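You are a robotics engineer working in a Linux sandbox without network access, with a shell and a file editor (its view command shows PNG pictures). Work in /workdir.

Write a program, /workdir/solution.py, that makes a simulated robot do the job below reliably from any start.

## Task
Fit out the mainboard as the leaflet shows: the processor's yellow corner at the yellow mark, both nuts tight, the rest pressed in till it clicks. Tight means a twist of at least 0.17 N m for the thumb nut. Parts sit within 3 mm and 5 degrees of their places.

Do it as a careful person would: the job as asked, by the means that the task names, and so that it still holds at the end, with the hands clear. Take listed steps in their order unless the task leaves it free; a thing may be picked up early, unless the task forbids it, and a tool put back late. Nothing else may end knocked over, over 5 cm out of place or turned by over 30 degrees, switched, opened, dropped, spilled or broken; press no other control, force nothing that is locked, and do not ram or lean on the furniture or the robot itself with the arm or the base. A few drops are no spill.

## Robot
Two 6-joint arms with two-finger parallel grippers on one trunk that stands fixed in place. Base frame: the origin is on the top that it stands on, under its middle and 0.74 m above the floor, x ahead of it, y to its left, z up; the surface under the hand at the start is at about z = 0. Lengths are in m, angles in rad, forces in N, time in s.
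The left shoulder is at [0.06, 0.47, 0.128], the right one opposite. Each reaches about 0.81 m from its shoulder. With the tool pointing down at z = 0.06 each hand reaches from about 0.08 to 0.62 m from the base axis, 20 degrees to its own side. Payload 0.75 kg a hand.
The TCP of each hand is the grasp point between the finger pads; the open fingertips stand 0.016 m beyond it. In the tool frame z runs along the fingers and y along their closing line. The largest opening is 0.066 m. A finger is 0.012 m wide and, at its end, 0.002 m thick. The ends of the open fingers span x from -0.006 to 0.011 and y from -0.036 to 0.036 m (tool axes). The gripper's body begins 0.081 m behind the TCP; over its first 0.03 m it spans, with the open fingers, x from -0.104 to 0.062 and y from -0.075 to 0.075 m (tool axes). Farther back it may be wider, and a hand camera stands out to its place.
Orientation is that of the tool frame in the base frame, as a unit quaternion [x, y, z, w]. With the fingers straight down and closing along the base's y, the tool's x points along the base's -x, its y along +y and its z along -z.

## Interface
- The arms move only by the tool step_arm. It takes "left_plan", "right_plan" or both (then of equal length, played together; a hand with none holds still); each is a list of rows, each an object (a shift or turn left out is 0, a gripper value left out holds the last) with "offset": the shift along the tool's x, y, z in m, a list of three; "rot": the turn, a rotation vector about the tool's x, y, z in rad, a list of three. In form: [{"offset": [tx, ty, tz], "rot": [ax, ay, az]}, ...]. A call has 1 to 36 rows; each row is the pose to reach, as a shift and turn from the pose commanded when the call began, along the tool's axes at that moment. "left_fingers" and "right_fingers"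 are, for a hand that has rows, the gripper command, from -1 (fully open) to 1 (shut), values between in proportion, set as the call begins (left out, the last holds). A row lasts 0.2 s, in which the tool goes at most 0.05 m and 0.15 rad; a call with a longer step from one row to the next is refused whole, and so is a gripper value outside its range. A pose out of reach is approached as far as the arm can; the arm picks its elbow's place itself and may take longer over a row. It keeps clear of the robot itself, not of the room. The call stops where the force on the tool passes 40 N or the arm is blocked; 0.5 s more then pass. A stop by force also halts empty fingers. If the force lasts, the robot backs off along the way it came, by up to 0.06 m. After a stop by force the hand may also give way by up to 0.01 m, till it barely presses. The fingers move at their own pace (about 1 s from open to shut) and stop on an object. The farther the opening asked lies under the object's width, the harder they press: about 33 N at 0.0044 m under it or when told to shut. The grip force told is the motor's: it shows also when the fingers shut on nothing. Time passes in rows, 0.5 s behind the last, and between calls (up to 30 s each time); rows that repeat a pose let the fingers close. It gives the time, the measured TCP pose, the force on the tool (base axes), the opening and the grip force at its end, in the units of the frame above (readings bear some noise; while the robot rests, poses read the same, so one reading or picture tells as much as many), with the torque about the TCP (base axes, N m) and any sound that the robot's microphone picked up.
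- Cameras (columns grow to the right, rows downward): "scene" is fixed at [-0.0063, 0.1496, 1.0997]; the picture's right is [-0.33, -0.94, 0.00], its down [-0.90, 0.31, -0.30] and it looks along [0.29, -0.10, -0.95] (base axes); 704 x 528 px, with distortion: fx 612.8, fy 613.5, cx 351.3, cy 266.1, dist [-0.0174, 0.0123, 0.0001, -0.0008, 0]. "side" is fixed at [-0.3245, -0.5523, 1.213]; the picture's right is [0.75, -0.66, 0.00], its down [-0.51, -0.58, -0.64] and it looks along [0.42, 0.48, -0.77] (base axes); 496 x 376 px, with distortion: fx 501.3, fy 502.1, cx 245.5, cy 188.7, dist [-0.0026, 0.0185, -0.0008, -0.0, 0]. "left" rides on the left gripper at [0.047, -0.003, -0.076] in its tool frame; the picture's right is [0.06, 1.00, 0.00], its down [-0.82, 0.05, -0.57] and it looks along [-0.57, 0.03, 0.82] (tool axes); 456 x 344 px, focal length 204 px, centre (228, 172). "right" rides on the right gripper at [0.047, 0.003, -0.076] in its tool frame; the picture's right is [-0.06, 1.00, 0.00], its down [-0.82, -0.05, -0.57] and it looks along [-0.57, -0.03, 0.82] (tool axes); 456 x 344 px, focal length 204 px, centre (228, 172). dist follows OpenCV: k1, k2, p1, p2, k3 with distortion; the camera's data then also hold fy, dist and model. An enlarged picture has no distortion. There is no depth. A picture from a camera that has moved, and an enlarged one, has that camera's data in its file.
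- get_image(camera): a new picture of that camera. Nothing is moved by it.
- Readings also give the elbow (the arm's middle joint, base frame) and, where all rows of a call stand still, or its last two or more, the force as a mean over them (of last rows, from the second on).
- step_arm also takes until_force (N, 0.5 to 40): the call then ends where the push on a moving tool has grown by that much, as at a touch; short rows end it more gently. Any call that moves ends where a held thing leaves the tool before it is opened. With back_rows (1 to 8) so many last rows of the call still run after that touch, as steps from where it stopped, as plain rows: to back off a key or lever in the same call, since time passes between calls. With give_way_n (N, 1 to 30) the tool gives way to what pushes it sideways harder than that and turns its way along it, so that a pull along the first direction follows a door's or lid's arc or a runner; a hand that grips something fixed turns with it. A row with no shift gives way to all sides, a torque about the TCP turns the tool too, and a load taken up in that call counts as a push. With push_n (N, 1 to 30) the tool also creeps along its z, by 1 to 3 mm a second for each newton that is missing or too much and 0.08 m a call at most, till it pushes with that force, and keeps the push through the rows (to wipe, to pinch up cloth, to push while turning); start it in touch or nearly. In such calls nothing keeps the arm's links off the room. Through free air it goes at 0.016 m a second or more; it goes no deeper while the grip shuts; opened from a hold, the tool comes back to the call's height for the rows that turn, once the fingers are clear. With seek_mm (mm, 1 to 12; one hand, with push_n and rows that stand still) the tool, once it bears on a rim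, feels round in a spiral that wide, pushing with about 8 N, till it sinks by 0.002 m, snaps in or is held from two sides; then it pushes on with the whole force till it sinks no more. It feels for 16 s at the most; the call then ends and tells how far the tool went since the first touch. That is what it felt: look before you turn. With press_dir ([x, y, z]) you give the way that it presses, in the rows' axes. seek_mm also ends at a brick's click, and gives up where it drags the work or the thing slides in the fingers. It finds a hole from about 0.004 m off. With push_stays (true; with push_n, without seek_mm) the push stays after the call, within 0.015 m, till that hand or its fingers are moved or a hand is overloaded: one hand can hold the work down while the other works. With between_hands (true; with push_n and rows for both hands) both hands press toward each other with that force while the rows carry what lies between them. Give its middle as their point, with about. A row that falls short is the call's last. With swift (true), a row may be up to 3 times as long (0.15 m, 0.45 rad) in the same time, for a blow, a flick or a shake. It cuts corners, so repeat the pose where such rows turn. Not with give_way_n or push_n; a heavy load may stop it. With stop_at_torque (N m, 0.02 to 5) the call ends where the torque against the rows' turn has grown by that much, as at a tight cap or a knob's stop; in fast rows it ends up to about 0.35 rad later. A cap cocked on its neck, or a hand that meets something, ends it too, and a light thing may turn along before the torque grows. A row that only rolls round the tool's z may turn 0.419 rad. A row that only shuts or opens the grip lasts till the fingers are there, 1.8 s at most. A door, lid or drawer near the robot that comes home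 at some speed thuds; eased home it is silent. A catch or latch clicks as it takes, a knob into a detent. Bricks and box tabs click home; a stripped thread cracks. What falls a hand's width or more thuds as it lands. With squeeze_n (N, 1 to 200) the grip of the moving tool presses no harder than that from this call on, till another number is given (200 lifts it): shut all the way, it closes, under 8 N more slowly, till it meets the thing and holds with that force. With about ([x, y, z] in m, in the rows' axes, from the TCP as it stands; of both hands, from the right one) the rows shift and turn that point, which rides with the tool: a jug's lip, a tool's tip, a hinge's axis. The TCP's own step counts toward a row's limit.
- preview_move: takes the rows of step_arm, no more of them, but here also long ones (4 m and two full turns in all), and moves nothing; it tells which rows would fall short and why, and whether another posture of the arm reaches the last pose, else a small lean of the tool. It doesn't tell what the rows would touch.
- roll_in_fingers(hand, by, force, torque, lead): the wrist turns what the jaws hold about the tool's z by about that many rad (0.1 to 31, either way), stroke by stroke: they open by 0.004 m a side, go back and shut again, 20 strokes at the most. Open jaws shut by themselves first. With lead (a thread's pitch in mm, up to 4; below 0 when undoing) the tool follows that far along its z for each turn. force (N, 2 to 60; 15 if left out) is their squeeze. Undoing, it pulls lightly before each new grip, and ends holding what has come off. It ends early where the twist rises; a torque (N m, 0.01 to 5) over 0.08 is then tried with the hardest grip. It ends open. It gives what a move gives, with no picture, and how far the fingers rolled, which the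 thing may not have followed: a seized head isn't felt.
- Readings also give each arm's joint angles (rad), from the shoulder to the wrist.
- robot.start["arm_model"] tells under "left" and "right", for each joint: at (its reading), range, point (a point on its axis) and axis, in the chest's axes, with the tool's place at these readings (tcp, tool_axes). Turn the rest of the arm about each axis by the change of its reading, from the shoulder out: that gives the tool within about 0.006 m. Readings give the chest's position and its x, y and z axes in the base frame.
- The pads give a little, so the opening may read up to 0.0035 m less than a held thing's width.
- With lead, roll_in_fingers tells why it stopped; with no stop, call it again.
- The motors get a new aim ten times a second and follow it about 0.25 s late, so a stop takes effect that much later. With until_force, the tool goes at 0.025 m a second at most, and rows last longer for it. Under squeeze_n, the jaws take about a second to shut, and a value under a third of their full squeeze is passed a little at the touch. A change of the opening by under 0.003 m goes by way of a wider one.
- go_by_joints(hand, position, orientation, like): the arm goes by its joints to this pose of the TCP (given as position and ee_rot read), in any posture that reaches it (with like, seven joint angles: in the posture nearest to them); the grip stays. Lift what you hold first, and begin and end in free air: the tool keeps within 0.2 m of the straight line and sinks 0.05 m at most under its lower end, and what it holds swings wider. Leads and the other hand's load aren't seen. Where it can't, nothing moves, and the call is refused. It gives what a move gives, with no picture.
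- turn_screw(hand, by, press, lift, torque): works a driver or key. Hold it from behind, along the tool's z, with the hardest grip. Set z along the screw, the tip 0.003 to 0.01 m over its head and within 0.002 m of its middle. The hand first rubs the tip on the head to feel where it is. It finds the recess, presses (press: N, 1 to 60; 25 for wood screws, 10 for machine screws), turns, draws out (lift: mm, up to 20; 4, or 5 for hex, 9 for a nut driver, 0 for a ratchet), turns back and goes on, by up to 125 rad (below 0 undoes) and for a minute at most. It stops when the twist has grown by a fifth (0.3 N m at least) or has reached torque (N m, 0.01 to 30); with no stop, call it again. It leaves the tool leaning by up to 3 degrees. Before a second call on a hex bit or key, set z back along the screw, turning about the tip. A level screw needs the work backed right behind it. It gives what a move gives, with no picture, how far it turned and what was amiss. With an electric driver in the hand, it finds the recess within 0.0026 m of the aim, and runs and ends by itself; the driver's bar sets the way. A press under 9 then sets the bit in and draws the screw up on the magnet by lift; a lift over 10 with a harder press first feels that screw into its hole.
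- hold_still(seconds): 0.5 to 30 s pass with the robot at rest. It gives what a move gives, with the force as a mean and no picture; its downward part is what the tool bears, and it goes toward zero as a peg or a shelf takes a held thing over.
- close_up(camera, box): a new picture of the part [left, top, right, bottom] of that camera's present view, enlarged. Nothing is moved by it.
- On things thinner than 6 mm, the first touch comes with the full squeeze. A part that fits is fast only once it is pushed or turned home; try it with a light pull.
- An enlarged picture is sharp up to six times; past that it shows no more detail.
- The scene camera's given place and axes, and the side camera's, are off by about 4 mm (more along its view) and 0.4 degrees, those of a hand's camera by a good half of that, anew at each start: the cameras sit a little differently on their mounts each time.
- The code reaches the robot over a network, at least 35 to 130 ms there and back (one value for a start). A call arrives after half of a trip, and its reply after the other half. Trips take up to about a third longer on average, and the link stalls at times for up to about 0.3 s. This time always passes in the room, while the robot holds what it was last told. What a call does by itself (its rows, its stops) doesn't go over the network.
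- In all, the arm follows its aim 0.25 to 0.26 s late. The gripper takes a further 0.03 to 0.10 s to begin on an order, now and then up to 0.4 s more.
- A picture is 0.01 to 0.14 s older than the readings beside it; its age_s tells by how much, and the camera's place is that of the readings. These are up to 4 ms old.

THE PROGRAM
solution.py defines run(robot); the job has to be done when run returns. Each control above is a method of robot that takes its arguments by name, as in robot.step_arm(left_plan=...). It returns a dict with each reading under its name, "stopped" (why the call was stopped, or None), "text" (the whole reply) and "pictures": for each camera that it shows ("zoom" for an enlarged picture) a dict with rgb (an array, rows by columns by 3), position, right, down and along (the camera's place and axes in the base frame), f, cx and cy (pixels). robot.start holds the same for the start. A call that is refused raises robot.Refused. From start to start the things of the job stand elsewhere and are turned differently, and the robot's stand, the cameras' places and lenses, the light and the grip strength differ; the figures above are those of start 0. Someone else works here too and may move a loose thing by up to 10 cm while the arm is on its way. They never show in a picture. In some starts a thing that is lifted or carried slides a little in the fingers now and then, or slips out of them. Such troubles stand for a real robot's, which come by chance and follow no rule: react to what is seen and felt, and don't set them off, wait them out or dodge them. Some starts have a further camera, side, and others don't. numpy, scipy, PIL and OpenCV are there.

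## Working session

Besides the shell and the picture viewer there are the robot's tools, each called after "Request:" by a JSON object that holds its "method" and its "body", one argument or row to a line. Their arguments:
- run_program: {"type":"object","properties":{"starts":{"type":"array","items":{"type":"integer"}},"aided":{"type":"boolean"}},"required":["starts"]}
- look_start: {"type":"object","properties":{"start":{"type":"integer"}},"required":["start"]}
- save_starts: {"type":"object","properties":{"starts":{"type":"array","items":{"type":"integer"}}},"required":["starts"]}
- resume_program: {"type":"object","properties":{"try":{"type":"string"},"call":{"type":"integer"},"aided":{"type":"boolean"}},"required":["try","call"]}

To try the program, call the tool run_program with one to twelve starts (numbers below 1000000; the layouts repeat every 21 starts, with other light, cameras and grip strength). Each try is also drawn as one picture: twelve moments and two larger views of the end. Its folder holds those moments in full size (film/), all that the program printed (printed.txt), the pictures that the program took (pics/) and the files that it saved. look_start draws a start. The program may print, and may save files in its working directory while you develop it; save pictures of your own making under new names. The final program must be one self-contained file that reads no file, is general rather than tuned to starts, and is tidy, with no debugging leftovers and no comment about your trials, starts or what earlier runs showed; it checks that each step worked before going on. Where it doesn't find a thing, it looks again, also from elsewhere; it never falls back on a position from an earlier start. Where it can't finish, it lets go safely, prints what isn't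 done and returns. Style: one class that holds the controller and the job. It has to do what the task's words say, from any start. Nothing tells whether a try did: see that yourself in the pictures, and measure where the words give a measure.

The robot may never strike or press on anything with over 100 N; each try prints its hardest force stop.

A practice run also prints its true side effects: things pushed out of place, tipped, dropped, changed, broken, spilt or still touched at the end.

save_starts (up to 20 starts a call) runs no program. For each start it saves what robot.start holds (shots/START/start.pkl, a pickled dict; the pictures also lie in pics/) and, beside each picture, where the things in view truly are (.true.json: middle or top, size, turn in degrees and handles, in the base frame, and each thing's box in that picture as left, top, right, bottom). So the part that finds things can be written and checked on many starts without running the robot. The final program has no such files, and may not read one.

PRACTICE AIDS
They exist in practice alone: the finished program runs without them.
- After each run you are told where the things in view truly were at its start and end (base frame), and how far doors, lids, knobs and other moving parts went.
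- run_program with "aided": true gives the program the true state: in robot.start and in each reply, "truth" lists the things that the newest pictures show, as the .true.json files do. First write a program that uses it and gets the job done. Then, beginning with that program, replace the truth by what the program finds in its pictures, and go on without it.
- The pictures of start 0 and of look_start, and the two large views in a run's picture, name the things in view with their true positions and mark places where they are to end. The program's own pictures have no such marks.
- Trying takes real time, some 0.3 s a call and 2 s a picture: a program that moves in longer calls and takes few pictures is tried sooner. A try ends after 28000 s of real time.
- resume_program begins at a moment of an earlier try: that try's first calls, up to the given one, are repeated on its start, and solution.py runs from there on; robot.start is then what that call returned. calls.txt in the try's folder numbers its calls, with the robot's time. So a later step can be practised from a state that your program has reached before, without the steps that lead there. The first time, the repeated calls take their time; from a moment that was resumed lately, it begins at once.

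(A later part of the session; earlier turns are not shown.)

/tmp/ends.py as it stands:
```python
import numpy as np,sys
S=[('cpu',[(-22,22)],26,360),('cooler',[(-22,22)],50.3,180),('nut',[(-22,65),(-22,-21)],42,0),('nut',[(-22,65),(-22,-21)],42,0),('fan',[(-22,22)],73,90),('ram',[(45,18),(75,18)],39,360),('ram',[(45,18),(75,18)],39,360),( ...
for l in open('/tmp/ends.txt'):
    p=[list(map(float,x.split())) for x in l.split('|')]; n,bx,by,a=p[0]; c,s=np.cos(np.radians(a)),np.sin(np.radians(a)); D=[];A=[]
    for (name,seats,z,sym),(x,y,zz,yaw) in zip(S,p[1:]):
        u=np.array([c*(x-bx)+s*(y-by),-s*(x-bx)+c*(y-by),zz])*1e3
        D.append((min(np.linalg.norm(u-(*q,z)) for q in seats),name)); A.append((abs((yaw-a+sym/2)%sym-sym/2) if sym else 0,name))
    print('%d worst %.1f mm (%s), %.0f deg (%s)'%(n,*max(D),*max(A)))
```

Request:
{"method": "run_program", "body": {
  "starts": [151,142,144,148,150,152,154,158,159,170,172]
}}

```text
start 151: the program ran to its end; ended at 1402 s after 862 calls; force stops 0; side effects: none; picture: runs/052_start151/film.png
truly, at the start (base frame, m): mainboard test rig middle [0.269, 0.185, 0.026], turned -89.0 degrees; processor middle [0.285, 0.343, 0.017], turned -80.0 degrees; processor cooler middle [0.297, 0.481, 0.021], turned -97.0 degrees; thumb nut middle [0.473, 0.323, 0.008], turned -121.0 degrees; thumb nut middle [0.434, 0.432, 0.008], turned 133.0 degrees; cooler fan middle [0.525, 0.468, 0.008], turned 151.0 degrees; memory module middle [0.388, 0.02, 0.028], turned -96.0 degrees; memory module middle [0.384, -0.02, 0.028], turned -96.0 degrees; network card middle [0.296, 0.0, 0.038], turned -96.0 degrees; sound card middle [0.393, -0.106, 0.006], turned -180.0 degrees; chip heat sink middle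 [0.419, 0.348, 0.008], turned 28.0 degrees; boot stick middle [0.38, -0.055, 0.029], turned -96.0 degrees; beeper middle [0.072, 0.245, 0.007], turned 167.0 degrees; arcade stick case middle [0.33, -0.44, 0.026], turned -90.0 degrees; leaflet middle [0.629, -0.44, 0.133], turned -90.0 degrees; shaft sleeve middle [0.395, -0.25, 0.016], turned -90.0 degrees
truly, at the end (base frame, m): mainboard test rig middle [0.269, 0.185, 0.026], turned -89.0 degrees; processor middle [0.291, 0.208, 0.026], turned -89.0 degrees; processor cooler middle [0.289, 0.207, 0.05], turned -89.0 degrees; thumb nut middle [0.333, 0.209, 0.042], turned -155.0 degrees; thumb nut middle [0.247, 0.207, 0.042], turned 99.0 degrees; cooler fan middle [0.289, 0.207, 0.073], turned -179.0 degrees; memory module middle [0.288, 0.141, 0.039], turned -89.0 degrees; memory module middle [0.289, 0.111, 0.039], turned -89.0 degrees; network card middle [0.22, 0.22, 0.049], turned -89.0 degrees; sound card middle [0.192, 0.219, 0.049], turned -89.0 degrees; chip heat sink middle [0.201, 0.146, 0.029], turned -89.0 degrees; boot stick middle [0.202, 0.11, 0.046], turned 94.0 degrees; beeper middle [0.24, 0.163, 0.029], turned -163.0 degrees; address label middle [0.203, 0.645, 0.075], turned -90.0 degrees; label feeder middle [0.246, 0.645, 0.038], turned -90.0 degrees; switch box middle [0.045, 0.63, 0.009], turned -90.0 degrees
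Setback with the processor: it does not sit in its place.
The processor is in.
The cooler is in.
The first nut took a twist of up to 0.39 N m.
The first nut is in.
The second nut took a twist of up to 0.48 N m.
The second nut is in.
The beeper is in.
The fan is in.
The first memory module is in.
The second memory module is in.
Setback with the sound card: the fingers did not get hold of it.
The sound card is in.
The network card is in.
The heat sink is in.
Setback with the boot stick: it does not sit in its place.
The boot stick is in.
The mainboard is fitted out.

start 142: the program ran to its end; ended at 1443 s after 972 calls; force stops 0; side effects: none; picture: runs/052_start142/film.png
truly, at the start (base frame, m): mainboard test rig middle [0.264, 0.17, 0.026], turned 173.0 degrees; processor middle [0.254, 0.336, 0.017], turned -89.0 degrees; processor cooler middle [0.439, 0.1, 0.021], turned -12.0 degrees; thumb nut middle [0.327, 0.378, 0.008], turned -54.0 degrees; thumb nut middle [0.421, 0.453, 0.008], turned 97.0 degrees; cooler fan middle [0.248, 0.458, 0.008], turned 164.0 degrees; memory module middle [0.376, -0.044, 0.028], turned -96.0 degrees; memory module middle [0.373, -0.083, 0.028], turned -96.0 degrees; network card middle [0.284, -0.064, 0.038], turned -96.0 degrees; sound card middle [0.188, -0.043, 0.006], turned -130.0 degrees; chip heat sink middle [0.441, 0.277, 0.008], turned 22.0 degrees; boot stick middle [0.369, -0.119, 0.029], turned -96.0 degrees; beeper middle [0.363, 0.506, 0.007], turned -97.0 degrees; arcade stick case middle [0.33, -0.44, 0.026], turned -90.0 degrees; leaflet middle [0.629, -0.44, 0.133], turned -90.0 degrees; shaft sleeve middle [0.395, -0.25, 0.016], turned -90.0 degrees
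truly, at the end (base frame, m): mainboard test rig middle [0.265, 0.169, 0.026], turned 173.0 degrees; processor middle [0.284, 0.145, 0.026], turned 174.0 degrees; processor cooler middle [0.284, 0.146, 0.05], turned -5.0 degrees; thumb nut middle [0.279, 0.102, 0.042], turned -164.0 degrees; thumb nut middle [0.289, 0.188, 0.042], turned -44.0 degrees; cooler fan middle [0.284, 0.146, 0.073], turned 85.0 degrees; memory module middle [0.188, 0.16, 0.039], turned 173.0 degrees; memory module middle [0.218, 0.157, 0.039], turned 173.0 degrees; network card middle [0.306, 0.213, 0.049], turned 173.0 degrees; sound card middle [0.31, 0.241, 0.049], turned 173.0 degrees; chip heat sink middle [0.236, 0.242, 0.029], turned 173.0 degrees; boot stick middle [0.2, 0.245, 0.045], turned 174.0 degrees; beeper middle [0.247, 0.202, 0.029], turned -165.0 degrees; address label middle [0.203, 0.645, 0.075], turned -90.0 degrees; label feeder middle [0.246, 0.645, 0.038], turned -90.0 degrees; switch box middle [0.045, 0.63, 0.009], turned -90.0 degrees
truly, parts that move: blue mailer right lid wing turns from 90 (shut) to 0 (open) degrees: 0 at the start, 0 to 0 on the way, 0 at the end
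The processor is in.
The cooler is in.
The first nut took a twist of up to 0.47 N m.
The first nut is in.
The second nut took a twist of up to 0.45 N m.
The second nut is in.
The beeper is in.
The fan is in.
The first memory module is in.
The second memory module is in.
The network card is in.
The sound card is in.
Setback with the heat sink: it is not where it was seen.
The heat sink is in.
The boot stick is in.
The mainboard is fitted out.

start 144: the program ran to its end; ended at 1249 s after 805 calls; force stops 0; side effects: none; picture: runs/052_start144/film.png
truly, at the start (base frame, m): mainboard test rig middle [0.355, 0.173, 0.026], turned -95.0 degrees; processor middle [0.198, 0.255, 0.017], turned -100.0 degrees; processor cooler middle [0.234, 0.488, 0.021], turned 98.0 degrees; thumb nut middle [0.4, 0.315, 0.008], turned -167.0 degrees; thumb nut middle [0.47, 0.361, 0.008], turned 25.0 degrees; cooler fan middle [0.344, 0.44, 0.008], turned 153.0 degrees; memory module middle [0.39, -0.02, 0.028], turned -84.0 degrees; memory module middle [0.395, -0.06, 0.028], turned -84.0 degrees; network card middle [0.141, -0.006, 0.006], turned 24.0 degrees; sound card middle [0.233, -0.151, 0.006], turned -6.0 degrees; chip heat sink middle [0.307, 0.318, 0.008], turned -100.0 degrees; boot stick middle [0.399, -0.096, 0.029], turned -84.0 degrees; beeper middle [0.093, 0.318, 0.007], turned 13.0 degrees; arcade stick case middle [0.33, -0.44, 0.026], turned -90.0 degrees; leaflet middle [0.629, -0.44, 0.133], turned -90.0 degrees; shaft sleeve middle [0.395, -0.25, 0.016], turned -90.0 degrees
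truly, at the end (base frame, m): mainboard test rig middle [0.356, 0.173, 0.026], turned -95.0 degrees; processor middle [0.379, 0.194, 0.026], turned -95.0 degrees; processor cooler middle [0.378, 0.193, 0.05], turned 86.0 degrees; thumb nut middle [0.336, 0.197, 0.042], turned 178.0 degrees; thumb nut middle [0.422, 0.19, 0.042], turned -28.0 degrees; cooler fan middle [0.378, 0.193, 0.073], turned 176.0 degrees; memory module middle [0.37, 0.127, 0.039], turned -95.0 degrees; memory module middle [0.368, 0.097, 0.039], turned -95.0 degrees; network card middle [0.311, 0.213, 0.049], turned -95.0 degrees; sound card middle [0.283, 0.217, 0.049], turned -95.0 degrees; chip heat sink middle [0.284, 0.142, 0.029], turned 85.0 degrees; boot stick middle [0.282, 0.106, 0.046], turned 85.0 degrees; beeper middle [0.324, 0.155, 0.029], turned 70.0 degrees; address label middle [0.203, 0.645, 0.075], turned -90.0 degrees; label feeder middle [0.246, 0.645, 0.038], turned -90.0 degrees; switch box middle [0.045, 0.63, 0.009], turned -90.0 degrees
The processor is in.
The cooler is in.
The first nut took a twist of up to 0.45 N m.
The first nut is in.
The second nut took a twist of up to 0.35 N m.
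The second nut is in.
The beeper is in.
The fan is in.
The first memory module is in.
The second memory module is in.
The sound card is in.
The network card is in.
The heat sink is in.
The boot stick is in.
The mainboard is fitted out.

start 148: the program ran to its end; ended at 1459 s after 913 calls; force stops 0; side effects: none; picture: runs/052_start148/film.png
truly, at the start (base frame, m): mainboard test rig middle [0.33, 0.17, 0.026], turned -90.0 degrees; processor middle [0.263, 0.34, 0.017], turned -93.0 degrees; processor cooler middle [0.394, 0.34, 0.021], turned -103.0 degrees; thumb nut middle [0.474, 0.154, 0.008], turned 32.0 degrees; thumb nut middle [0.485, 0.304, 0.008], turned 173.0 degrees; cooler fan middle [0.203, 0.409, 0.008], turned -85.0 degrees; memory module middle [0.396, -0.02, 0.028], turned -105.0 degrees; memory module middle [0.385, -0.059, 0.028], turned -105.0 degrees; network card middle [0.142, 0.024, 0.006], turned -178.0 degrees; sound card middle [0.168, 0.132, 0.006], turned -122.0 degrees; chip heat sink middle [0.166, 0.285, 0.008], turned -179.0 degrees; boot stick middle [0.376, -0.094, 0.029], turned -105.0 degrees; beeper middle [0.313, 0.427, 0.007], turned -63.0 degrees; card holder middle [0.359, -0.042, 0.008], turned -105.0 degrees; ball top middle [0.33, -0.175, 0.016], turned -90.0 degrees; processor rest middle [0.263, 0.34, 0.007], turned -93.0 degrees
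truly, at the end (base frame, m): mainboard test rig middle [0.33, 0.17, 0.026], turned -90.0 degrees; processor middle [0.352, 0.192, 0.026], turned -90.0 degrees; processor cooler middle [0.351, 0.191, 0.05], turned -90.0 degrees; thumb nut middle [0.309, 0.192, 0.042], turned 21.0 degrees; thumb nut middle [0.395, 0.192, 0.042], turned -173.0 degrees; cooler fan middle [0.351, 0.191, 0.073], turned -90.0 degrees; memory module middle [0.348, 0.095, 0.039], turned -90.0 degrees; memory module middle [0.348, 0.125, 0.039], turned -90.0 degrees; network card middle [0.282, 0.207, 0.05], turned -90.0 degrees; sound card middle [0.254, 0.207, 0.049], turned -90.0 degrees; chip heat sink middle [0.261, 0.133, 0.029], turned 90.0 degrees; boot stick middle [0.262, 0.097, 0.046], turned 90.0 degrees; beeper middle [0.3, 0.149, 0.029], turned -124.0 degrees; address label middle [0.203, 0.645, 0.075], turned -90.0 degrees; label feeder middle [0.246, 0.645, 0.038], turned -90.0 degrees; switch box middle [0.045, 0.63, 0.009], turned -90.0 degrees
The processor is in.
The cooler is in.
The first nut took a twist of up to 0.34 N m.
The first nut is in.
The second nut took a twist of up to 0.39 N m.
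The second nut is in.
The beeper is in.
The fan is in.
Setback with the first memory module: it has slipped out of the fingers.
Setback with the first memory module: the arm was stopped on its way.
The first memory module is in.
The second memory module is in.
The network card is in.
The sound card is in.
The heat sink is in.
The boot stick is in.
The mainboard is fitted out.

start 150: the program ran to its end; ended at 1308 s after 829 calls; force stops 0; side effects: none; picture: runs/052_start150/film.png
truly, at the start (base frame, m): mainboard test rig middle [0.33, 0.17, 0.026], turned -90.0 degrees; processor middle [0.302, 0.313, 0.017], turned -83.0 degrees; processor cooler middle [0.422, 0.39, 0.021], turned -162.0 degrees; thumb nut middle [0.476, 0.238, 0.008], turned 64.0 degrees; thumb nut middle [0.349, 0.382, 0.008], turned -25.0 degrees; cooler fan middle [0.242, 0.461, 0.008], turned -138.0 degrees; memory module middle [0.41, -0.007, 0.028], turned -88.0 degrees; memory module middle [0.411, -0.047, 0.028], turned -88.0 degrees; network card middle [0.167, 0.196, 0.006], turned 171.0 degrees; sound card middle [0.152, 0.03, 0.006], turned 33.0 degrees; chip heat sink middle [0.134, 0.302, 0.008], turned 111.0 degrees; boot stick middle [0.413, -0.083, 0.029], turned -88.0 degrees; beeper middle [0.48, 0.167, 0.007], turned 155.0 degrees; card holder middle [0.381, -0.038, 0.008], turned -88.0 degrees; ball top middle [0.33, -0.175, 0.016], turned -90.0 degrees; small orange button middle [0.395, -0.185, 0.015], turned -90.0 degrees
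truly, at the end (base frame, m): mainboard test rig middle [0.33, 0.17, 0.026], turned -90.0 degrees; processor middle [0.352, 0.192, 0.026], turned -90.0 degrees; processor cooler middle [0.351, 0.191, 0.05], turned 90.0 degrees; thumb nut middle [0.395, 0.192, 0.042], turned 79.0 degrees; thumb nut middle [0.309, 0.192, 0.042], turned -38.0 degrees; cooler fan middle [0.351, 0.191, 0.073], turned 180.0 degrees; memory module middle [0.349, 0.125, 0.04], turned -90.0 degrees; memory module middle [0.347, 0.095, 0.039], turned -90.0 degrees; network card middle [0.282, 0.206, 0.049], turned -90.0 degrees; sound card middle [0.254, 0.207, 0.049], turned -90.0 degrees; chip heat sink middle [0.261, 0.133, 0.029], turned -90.0 degrees; boot stick middle [0.262, 0.097, 0.045], turned 90.0 degrees; beeper middle [0.3, 0.149, 0.029], turned 155.0 degrees; address label middle [0.203, 0.645, 0.075], turned -90.0 degrees; label feeder middle [0.246, 0.645, 0.038], turned -90.0 degrees; switch box middle [0.045, 0.63, 0.009], turned -90.0 degrees
The processor is in.
The cooler is in.
The first nut took a twist of up to 0.44 N m.
The first nut is in.
The second nut took a twist of up to 0.49 N m.
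The second nut is in.
The beeper is in.
The fan is in.
The first memory module is in.
The second memory module is in.
The sound card is in.
The network card is in.
The heat sink is in.
The boot stick is in.
The mainboard is fitted out.

start 152: the program ran to its end; ended at 1219 s after 779 calls; force stops 0; side effects: none; picture: runs/052_start152/film.png
truly, at the start (base frame, m): mainboard test rig middle [0.372, 0.17, 0.026], turned -77.0 degrees; processor middle [0.18, 0.249, 0.017], turned -107.0 degrees; processor cooler middle [0.363, 0.35, 0.021], turned -99.0 degrees; thumb nut middle [0.449, 0.381, 0.008], turned 161.0 degrees; thumb nut middle [0.421, 0.456, 0.008], turned -41.0 degrees; cooler fan middle [0.291, 0.485, 0.008], turned -71.0 degrees; memory module middle [0.377, -0.023, 0.028], turned -80.0 degrees; memory module middle [0.384, -0.062, 0.028], turned -80.0 degrees; network card middle [0.188, -0.09, 0.006], turned 28.0 degrees; sound card middle [0.149, -0.028, 0.006], turned 20.0 degrees; chip heat sink middle [0.548, 0.476, 0.008], turned -88.0 degrees; boot stick middle [0.39, -0.098, 0.029], turned -80.0 degrees; beeper middle [0.512, 0.382, 0.007], turned 86.0 degrees; card holder middle [0.353, -0.058, 0.008], turned -80.0 degrees; ball top middle [0.33, -0.175, 0.016], turned -90.0 degrees; small orange button middle [0.395, -0.185, 0.015], turned -90.0 degrees
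truly, at the end (base frame, m): mainboard test rig middle [0.372, 0.17, 0.026], turned -77.0 degrees; processor middle [0.389, 0.196, 0.026], turned -77.0 degrees; processor cooler middle [0.388, 0.196, 0.05], turned -76.0 degrees; thumb nut middle [0.431, 0.206, 0.042], turned 122.0 degrees; thumb nut middle [0.347, 0.187, 0.042], turned -40.0 degrees; cooler fan middle [0.388, 0.196, 0.073], turned -166.0 degrees; memory module middle [0.407, 0.101, 0.039], turned -77.0 degrees; memory module middle [0.399, 0.13, 0.04], turned -77.0 degrees; network card middle [0.317, 0.195, 0.049], turned -77.0 degrees; sound card middle [0.29, 0.189, 0.049], turned -77.0 degrees; chip heat sink middle [0.313, 0.118, 0.029], turned -77.0 degrees; boot stick middle [0.322, 0.084, 0.046], turned -77.0 degrees; beeper middle [0.348, 0.143, 0.029], turned 38.0 degrees; address label middle [0.203, 0.645, 0.075], turned -90.0 degrees; label feeder middle [0.246, 0.645, 0.038], turned -90.0 degrees; switch box middle [0.045, 0.63, 0.009], turned -90.0 degrees
The processor is in.
The cooler is in.
The first nut took a twist of up to 0.58 N m.
The first nut is in.
The second nut took a twist of up to 0.38 N m.
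The second nut is in.
The beeper is in.
The fan is in.
The first memory module is in.
The second memory module is in.
The network card is in.
The sound card is in.
The heat sink is in.
The boot stick is in.
The mainboard is fitted out.

start 154: the program ran to its end; ended at 1297 s after 842 calls; force stops 0; side effects: none; picture: runs/052_start154/film.png
truly, at the start (base frame, m): mainboard test rig middle [0.33, 0.17, 0.026], turned -90.0 degrees; processor middle [0.303, 0.368, 0.017], turned -126.0 degrees; processor cooler middle [0.137, 0.108, 0.021], turned 42.0 degrees; thumb nut middle [0.383, 0.35, 0.008], turned -132.0 degrees; thumb nut middle [0.293, 0.428, 0.008], turned 119.0 degrees; cooler fan middle [0.497, 0.454, 0.008], turned -167.0 degrees; memory module middle [0.412, -0.016, 0.028], turned -91.0 degrees; memory module middle [0.411, -0.056, 0.028], turned -91.0 degrees; network card middle [0.222, -0.09, 0.006], turned -120.0 degrees; sound card middle [0.461, 0.095, 0.011], turned -80.0 degrees; chip heat sink middle [0.174, 0.339, 0.008], turned 6.0 degrees; boot stick middle [0.41, -0.092, 0.029], turned -91.0 degrees; beeper middle [0.474, 0.179, 0.007], turned -134.0 degrees; card holder middle [0.381, -0.045, 0.008], turned -91.0 degrees; ball top middle [0.33, -0.175, 0.016], turned -90.0 degrees; small orange button middle [0.395, -0.185, 0.015], turned -90.0 degrees
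truly, at the end (base frame, m): mainboard test rig middle [0.33, 0.17, 0.026], turned -90.0 degrees; processor middle [0.352, 0.192, 0.026], turned -90.0 degrees; processor cooler middle [0.351, 0.191, 0.05], turned 90.0 degrees; thumb nut middle [0.309, 0.192, 0.042], turned -129.0 degrees; thumb nut middle [0.395, 0.192, 0.042], turned 88.0 degrees; cooler fan middle [0.351, 0.191, 0.073], turned 90.0 degrees; memory module middle [0.349, 0.095, 0.039], turned -90.0 degrees; memory module middle [0.349, 0.125, 0.039], turned -90.0 degrees; network card middle [0.282, 0.207, 0.049], turned -90.0 degrees; sound card middle [0.254, 0.207, 0.05], turned -90.0 degrees; chip heat sink middle [0.261, 0.133, 0.029], turned -90.0 degrees; boot stick middle [0.262, 0.097, 0.046], turned 90.0 degrees; beeper middle [0.3, 0.149, 0.029], turned -133.0 degrees; address label middle [0.203, 0.645, 0.075], turned -90.0 degrees; label feeder middle [0.246, 0.645, 0.038], turned -90.0 degrees; switch box middle [0.045, 0.63, 0.009], turned -90.0 degrees
truly, parts that move: blue mailer right inner wall turns from 90 (shut) to 0 (open) degrees: -0 at the start, -0 to -0 on the way, -0 at the end
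The processor is in.
The cooler is in.
The first nut took a twist of up to 0.24 N m.
The first nut is in.
The second nut took a twist of up to 0.43 N m.
The second nut is in.
The beeper is in.
The fan is in.
The first memory module is in.
The second memory module is in.
The network card is in.
The sound card is in.
The heat sink is in.
The boot stick is in.
The mainboard is fitted out.

start 158: the program ran to its end; ended at 1233 s after 809 calls; force stops 0; side effects: none; picture: runs/052_start158/film.png
truly, at the start (base frame, m): mainboard test rig middle [0.349, 0.174, 0.026], turned 98.0 degrees; processor middle [0.168, 0.261, 0.017], turned -126.0 degrees; processor cooler middle [0.369, 0.349, 0.021], turned -73.0 degrees; thumb nut middle [0.489, 0.429, 0.008], turned -157.0 degrees; thumb nut middle [0.366, 0.435, 0.008], turned 180.0 degrees; cooler fan middle [0.161, 0.354, 0.008], turned -100.0 degrees; memory module middle [0.393, 0.007, 0.028], turned -84.0 degrees; memory module middle [0.397, -0.033, 0.028], turned -84.0 degrees; network card middle [0.166, -0.024, 0.006], turned -10.0 degrees; sound card middle [0.243, -0.123, 0.006], turned -46.0 degrees; chip heat sink middle [0.492, 0.334, 0.008], turned -106.0 degrees; boot stick middle [0.401, -0.069, 0.029], turned -84.0 degrees; beeper middle [0.245, 0.405, 0.007], turned 142.0 degrees; arcade stick case middle [0.33, -0.44, 0.026], turned -90.0 degrees; leaflet middle [0.629, -0.44, 0.133], turned -90.0 degrees; shaft sleeve middle [0.395, -0.25, 0.016], turned -90.0 degrees
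truly, at the end (base frame, m): mainboard test rig middle [0.349, 0.174, 0.026], turned 98.0 degrees; processor middle [0.331, 0.149, 0.026], turned 98.0 degrees; processor cooler middle [0.332, 0.15, 0.05], turned -82.0 degrees; thumb nut middle [0.288, 0.143, 0.042], turned 175.0 degrees; thumb nut middle [0.373, 0.155, 0.042], turned 150.0 degrees; cooler fan middle [0.332, 0.15, 0.073], turned -172.0 degrees; memory module middle [0.325, 0.216, 0.039], turned 98.0 degrees; memory module middle [0.322, 0.246, 0.039], turned 98.0 degrees; network card middle [0.402, 0.145, 0.05], turned 98.0 degrees; sound card middle [0.43, 0.147, 0.049], turned 98.0 degrees; chip heat sink middle [0.413, 0.22, 0.029], turned -82.0 degrees; boot stick middle [0.407, 0.256, 0.046], turned -82.0 degrees; beeper middle [0.376, 0.199, 0.029], turned 119.0 degrees; address label middle [0.203, 0.645, 0.075], turned -90.0 degrees; label feeder middle [0.246, 0.645, 0.038], turned -90.0 degrees; switch box middle [0.045, 0.63, 0.009], turned -90.0 degrees
The processor is in.
The cooler is in.
The first nut took a twist of up to 0.42 N m.
The first nut is in.
The second nut took a twist of up to 0.72 N m.
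The second nut is in.
The beeper is in.
The fan is in.
The first memory module is in.
The second memory module is in.
The sound card is in.
The network card is in.
The heat sink is in.
The boot stick is in.
The mainboard is fitted out.

start 159: the program ran to its end; ended at 1310 s after 871 calls; force stops 0; side effects: none; picture: runs/052_start159/film.png
truly, at the start (base frame, m): mainboard test rig middle [0.347, 0.144, 0.026], turned 2.0 degrees; processor middle [0.186, 0.354, 0.017], turned -63.0 degrees; processor cooler middle [0.298, 0.417, 0.021], turned -86.0 degrees; thumb nut middle [0.36, 0.319, 0.008], turned 170.0 degrees; thumb nut middle [0.458, 0.347, 0.008], turned 109.0 degrees; cooler fan middle [0.45, 0.473, 0.008], turned -121.0 degrees; memory module middle [0.378, -0.014, 0.028], turned -88.0 degrees; memory module middle [0.379, -0.053, 0.028], turned -88.0 degrees; network card middle [0.197, 0.183, 0.006], turned -90.0 degrees; sound card middle [0.249, -0.047, 0.038], turned -88.0 degrees; chip heat sink middle [0.269, 0.497, 0.008], turned 0.0 degrees; boot stick middle [0.38, -0.089, 0.029], turned -88.0 degrees; beeper middle [0.243, 0.33, 0.007], turned -40.0 degrees; card holder middle [0.349, -0.044, 0.008], turned -88.0 degrees; ball top middle [0.33, -0.175, 0.016], turned -90.0 degrees; small orange button middle [0.395, -0.185, 0.015], turned -90.0 degrees
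truly, at the end (base frame, m): mainboard test rig middle [0.347, 0.144, 0.026], turned 2.0 degrees; processor middle [0.325, 0.165, 0.026], turned 2.0 degrees; processor cooler middle [0.324, 0.164, 0.05], turned -178.0 degrees; thumb nut middle [0.326, 0.122, 0.042], turned 90.0 degrees; thumb nut middle [0.323, 0.208, 0.042], turned 14.0 degrees; cooler fan middle [0.324, 0.164, 0.073], turned -177.0 degrees; memory module middle [0.421, 0.164, 0.039], turned 2.0 degrees; memory module middle [0.391, 0.163, 0.039], turned 2.0 degrees; network card middle [0.312, 0.095, 0.049], turned 2.0 degrees; sound card middle [0.313, 0.067, 0.049], turned 2.0 degrees; chip heat sink middle [0.386, 0.076, 0.029], turned 2.0 degrees; boot stick middle [0.422, 0.079, 0.045], turned 2.0 degrees; beeper middle [0.369, 0.115, 0.029], turned -52.0 degrees; address label middle [0.203, 0.645, 0.075], turned -90.0 degrees; label feeder middle [0.246, 0.645, 0.038], turned -90.0 degrees; switch box middle [0.045, 0.63, 0.009], turned -90.0 degrees
The processor is in.
The cooler is in.
The first nut took a twist of up to 0.50 N m.
The first nut is in.
The second nut took a twist of up to 0.33 N m.
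The second nut is in.
The beeper is in.
The fan is in.
The first memory module is in.
The second memory module is in.
The sound card is in.
The network card is in.
The heat sink is in.
The boot stick is in.
The mainboard is fitted out.

start 170: the program ran to its end; ended at 1632 s after 1053 calls; force stops 1, the hardest at 44 N; side effects: none; picture: runs/052_start170/film.png
truly, at the start (base frame, m): mainboard test rig middle [0.366, 0.165, 0.026], turned -87.0 degrees; processor middle [0.219, 0.239, 0.017], turned -92.0 degrees; processor cooler middle [0.573, 0.448, 0.021], turned 55.0 degrees; thumb nut middle [0.393, 0.373, 0.008], turned 54.0 degrees; thumb nut middle [0.36, 0.465, 0.008], turned -25.0 degrees; cooler fan middle [0.129, 0.242, 0.008], turned -78.0 degrees; memory module middle [0.392, -0.045, 0.028], turned -92.0 degrees; memory module middle [0.391, -0.085, 0.028], turned -92.0 degrees; network card middle [0.188, 0.104, 0.006], turned 86.0 degrees; sound card middle [0.167, -0.033, 0.006], turned 89.0 degrees; chip heat sink middle [0.278, 0.37, 0.008], turned 92.0 degrees; boot stick middle [0.39, -0.121, 0.029], turned -92.0 degrees; beeper middle [0.448, 0.397, 0.007], turned 153.0 degrees; arcade stick case middle [0.33, -0.44, 0.026], turned -90.0 degrees; leaflet middle [0.629, -0.44, 0.133], turned -90.0 degrees; shaft sleeve middle [0.395, -0.25, 0.016], turned -90.0 degrees
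truly, at the end (base frame, m): mainboard test rig middle [0.366, 0.164, 0.026], turned -87.0 degrees; processor middle [0.387, 0.188, 0.026], turned -87.0 degrees; processor cooler middle [0.386, 0.188, 0.05], turned -85.0 degrees; thumb nut middle [0.344, 0.185, 0.042], turned 44.0 degrees; thumb nut middle [0.43, 0.19, 0.042], turned -43.0 degrees; cooler fan middle [0.386, 0.188, 0.073], turned -85.0 degrees; memory module middle [0.387, 0.121, 0.039], turned -87.0 degrees; memory module middle [0.389, 0.091, 0.039], turned -87.0 degrees; network card middle [0.316, 0.198, 0.049], turned -87.0 degrees; sound card middle [0.288, 0.197, 0.049], turned -87.0 degrees; chip heat sink middle [0.3, 0.123, 0.029], turned -87.0 degrees; boot stick middle [0.303, 0.088, 0.046], turned -87.0 degrees; beeper middle [0.338, 0.142, 0.029], turned 95.0 degrees; address label middle [0.203, 0.645, 0.075], turned -90.0 degrees; label feeder middle [0.246, 0.645, 0.038], turned -90.0 degrees; switch box middle [0.045, 0.63, 0.009], turned -90.0 degrees
The processor is in.
The cooler is in.
The first nut took a twist of up to 0.37 N m.
The first nut is in.
The second nut took a twist of up to 0.43 N m.
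The second nut is in.
The beeper is in.
The fan is in.
The first memory module is in.
The second memory module is in.
The sound card is in.
Setback with the network card: it does not sit in its place.
Setback with the network card: something is in the fingers' way.
Setback with the network card: it does not go in.
The network card is in.
The heat sink is in.
The boot stick is in.
The mainboard is fitted out.

start 172: the program ran to its end; ended at 1144 s after 725 calls; force stops 0; side effects: none; picture: runs/052_start172/film.png
truly, at the start (base frame, m): mainboard test rig middle [0.269, 0.185, 0.026], turned -89.0 degrees; processor middle [0.285, 0.343, 0.017], turned -80.0 degrees; processor cooler middle [0.297, 0.481, 0.021], turned -97.0 degrees; thumb nut middle [0.473, 0.323, 0.008], turned -121.0 degrees; thumb nut middle [0.434, 0.432, 0.008], turned 133.0 degrees; cooler fan middle [0.525, 0.468, 0.008], turned 151.0 degrees; memory module middle [0.388, 0.02, 0.028], turned -96.0 degrees; memory module middle [0.384, -0.02, 0.028], turned -96.0 degrees; network card middle [0.296, 0.0, 0.038], turned -96.0 degrees; sound card middle [0.393, -0.106, 0.006], turned -180.0 degrees; chip heat sink middle [0.419, 0.348, 0.008], turned 28.0 degrees; boot stick middle [0.38, -0.055, 0.029], turned -96.0 degrees; beeper middle [0.072, 0.245, 0.007], turned 167.0 degrees; arcade stick case middle [0.33, -0.44, 0.026], turned -90.0 degrees; leaflet middle [0.629, -0.44, 0.133], turned -90.0 degrees; shaft sleeve middle [0.395, -0.25, 0.016], turned -90.0 degrees
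truly, at the end (base frame, m): mainboard test rig middle [0.269, 0.185, 0.026], turned -89.0 degrees; processor middle [0.291, 0.208, 0.026], turned -89.0 degrees; processor cooler middle [0.289, 0.207, 0.05], turned -87.0 degrees; thumb nut middle [0.333, 0.209, 0.042], turned 170.0 degrees; thumb nut middle [0.248, 0.206, 0.042], turned 100.0 degrees; cooler fan middle [0.289, 0.207, 0.073], turned 93.0 degrees; memory module middle [0.288, 0.14, 0.039], turned -89.0 degrees; memory module middle [0.289, 0.11, 0.039], turned -89.0 degrees; network card middle [0.22, 0.22, 0.05], turned -89.0 degrees; sound card middle [0.192, 0.22, 0.049], turned -89.0 degrees; chip heat sink middle [0.201, 0.146, 0.029], turned -89.0 degrees; boot stick middle [0.203, 0.111, 0.046], turned -88.0 degrees; beeper middle [0.24, 0.163, 0.029], turned -162.0 degrees; address label middle [0.203, 0.645, 0.075], turned -90.0 degrees; label feeder middle [0.246, 0.645, 0.038], turned -90.0 degrees; switch box middle [0.045, 0.63, 0.009], turned -90.0 degrees
The processor is in.
The cooler is in.
The first nut took a twist of up to 0.44 N m.
The first nut is in.
The second nut took a twist of up to 0.50 N m.
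The second nut is in.
The beeper is in.
The fan is in.
The first memory module is in.
The second memory module is in.
The sound card is in.
The network card is in.
The heat sink is in.
The boot stick is in.
The mainboard is fitted out.
```

```bash
cd /workdir; cat > /tmp/ends.txt <<'EOF'
151 0.269 0.185 -89 | 0.291 0.208 0.026 -89 | 0.289 0.207 0.05 -89 | 0.333 0.209 0.042 -155 | 0.247 0.207 0.042 99 | 0.289 0.207 0.073 -179 | 0.288 0.141 0.039 -89 | 0.289 0.111 0.039 -89 | 0.22 0.22 0.049 -89 | 0.192 0.219 0.049 -89 | 0.201 0.146 0.029 -89 | 0.202 0.11 0.046 94 | 0.24 0.163 0.029 -163
142 0.265 0.169 173 | 0.284 0.145 0.026 174 | 0.284 0.146 0.05 -5 | 0.279 0.102 0.042 -164 | 0.289 0.188 0.042 -44 | 0.284 0.146 0.073 85 | 0.188 0.16 0.039 173 | 0.218 0.157 0.039 173 | 0.306 0.213 0.049 173 | 0.31 0.241 0.049 173 | 0.236 0.242 0.029 173 | 0.2 0.245 0.045 174 | 0.247 0.202 0.029 -165
144 0.356 0.173 -95 | 0.379 0.194 0.026 -95 | 0.378 0.193 0.05 86 | 0.336 0.197 0.042 178 | 0.422 0.19 0.042 -28 | 0.378 0.193 0.073 176 | 0.37 0.127 0.039 -95 | 0.368 0.097 0.039 -95 | 0.311 0.213 0.049 -95 | 0.283 0.217 0.049 -95 | 0.284 0.142 0.029 85 | 0.282 0.106 0.046 85 | 0.324 0.155 0.029 70
148 0.33 0.17 -90 | 0.352 0.192 0.026 -90 | 0.351 0.191 0.05 -90 | 0.309 0.192 0.042 21 | 0.395 0.192 0.042 -173 | 0.351 0.191 0.073 -90 | 0.348 0.095 0.039 -90 | 0.348 0.125 0.039 -90 | 0.282 0.207 0.05 -90 | 0.254 0.207 0.049 -90 | 0.261 0.133 0.029 90 | 0.262 0.097 0.046 90 | 0.3 0.149 0.029 -124
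150 0.33 0.17 -90 | 0.352 0.192 0.026 -90 | 0.351 0.191 0.05 90 | 0.395 0.192 0.042 79 | 0.309 0.192 0.042 -38 | 0.351 0.191 0.073 180 | 0.349 0.125 0.04 -90 | 0.347 0.095 0.039 -90 | 0.282 0.206 0.049 -90 | 0.254 0.207 0.049 -90 | 0.261 0.133 0.029 -90 | 0.262 0.097 0.045 90 | 0.3 0.149 0.029 155
152 0.372 0.17 -77 | 0.389 0.196 0.026 -77 | 0.388 0.196 0.05 -76 | 0.431 0.206 0.042 122 | 0.347 0.187 0.042 -40 | 0.388 0.196 0.073 -166 | 0.407 0.101 0.039 -77 | 0.399 0.13 0.04 -77 | 0.317 0.195 0.049 -77 | 0.29 0.189 0.049 -77 | 0.313 0.118 0.029 -77 | 0.322 0.084 0.046 -77 | 0.348 0.143 0.029 38
154 0.33 0.17 -90 | 0.352 0.192 0.026 -90 | 0.351 0.191 0.05 90 | 0.309 0.192 0.042 -129 | 0.395 0.192 0.042 88 | 0.351 0.191 0.073 90 | 0.349 0.095 0.039 -90 | 0.349 0.125 0.039 -90 | 0.282 0.207 0.049 -90 | 0.254 0.207 0.05 -90 | 0.261 0.133 0.029 -90 | 0.262 0.097 0.046 90 | 0.3 0.149 0.029 -133
158 0.349 0.174 98 | 0.331 0.149 0.026 98 | 0.332 0.15 0.05 -82 | 0.288 0.143 0.042 175 | 0.373 0.155 0.042 150 | 0.332 0.15 0.073 -172 | 0.325 0.216 0.039 98 | 0.322 0.246 0.039 98 | 0.402 0.145 0.05 98 | 0.43 0.147 0.049 98 | 0.413 0.22 0.029 -82 | 0.407 0.256 0.046 -82 | 0.376 0.199 0.029 119
159 0.347 0.144 2 | 0.325 0.165 0.026 2 | 0.324 0.164 0.05 -178 | 0.326 0.122 0.042 90 | 0.323 0.208 0.042 14 | 0.324 0.164 0.073 -177 | 0.421 0.164 0.039 2 | 0.391 0.163 0.039 2 | 0.312 0.095 0.049 2 | 0.313 0.067 0.049 2 | 0.386 0.076 0.029 2 | 0.422 0.079 0.045 2 | 0.369 0.115 0.029 -52
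170 0.366 0.164 -87 | 0.387 0.188 0.026 -87 | 0.386 0.188 0.05 -85 | 0.344 0.185 0.042 44 | 0.43 0.19 0.042 -43 | 0.386 0.188 0.073 -85 | 0.387 0.121 0.039 -87 | 0.389 0.091 0.039 -87 | 0.316 0.198 0.049 -87 | 0.288 0.197 0.049 -87 | 0.3 0.123 0.029 -87 | 0.303 0.088 0.046 -87 | 0.338 0.142 0.029 95
172 0.269 0.185 -89 | 0.291 0.208 0.026 -89 | 0.289 0.207 0.05 -87 | 0.333 0.209 0.042 170 | 0.248 0.206 0.042 100 | 0.289 0.207 0.073 93 | 0.288 0.14 0.039 -89 | 0.289 0.11 0.039 -89 | 0.22 0.22 0.05 -89 | 0.192 0.22 0.049 -89 | 0.201 0.146 0.029 -89 | 0.203 0.111 0.046 -88 | 0.24 0.163 0.029 -162
EOF
python3 /tmp/ends.py; cmp solution.py /tmp/final_v5.py && cmp solution.py runs/052_start172/solution.py && echo "solution.py is the tested file"; grep -nE "open\(|pickle|\.log\(|truth" solution.py | head
```

```text
151 worst 1.7 mm (cooler), 3 deg (stick)
142 worst 1.6 mm (cooler), 2 deg (fan)
144 worst 1.9 mm (cooler), 1 deg (fan)
148 worst 1.4 mm (cooler), 0 deg (stick)
150 worst 1.4 mm (cooler), 0 deg (stick)
152 worst 1.2 mm (ram), 1 deg (fan)
154 worst 1.4 mm (cooler), 0 deg (stick)
158 worst 2.1 mm (snd), 0 deg (stick)
159 worst 1.3 mm (cooler), 1 deg (fan)
170 worst 1.5 mm (ram), 2 deg (fan)
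172 worst 1.7 mm (cooler), 2 deg (fan)
solution.py is the tested file
317:    return lifted / total[..., None] - 1 / 3, np.log(total / 3)
509:        found = np.log(0.08 + self.pulls(states, blur)[1].sum(2)) @ self.weight
609:        plain = np.exp(-0.5 * chroma_misfit(chroma, TABLE) - (busy / 0.05) ** 2) * (bright > np.log(90))
```

View /workdir/runs/052_start170/film.png

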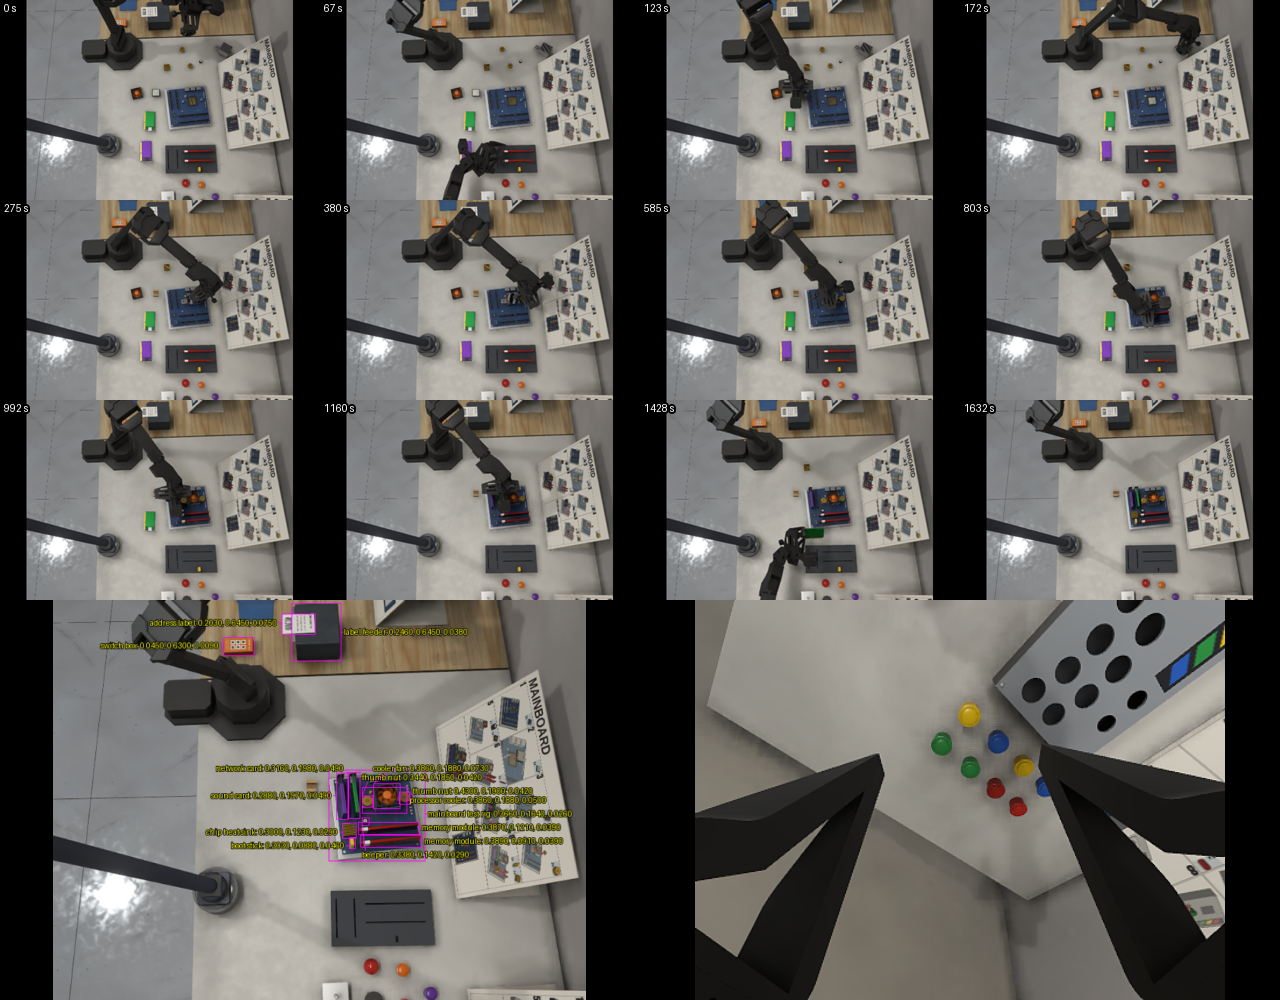

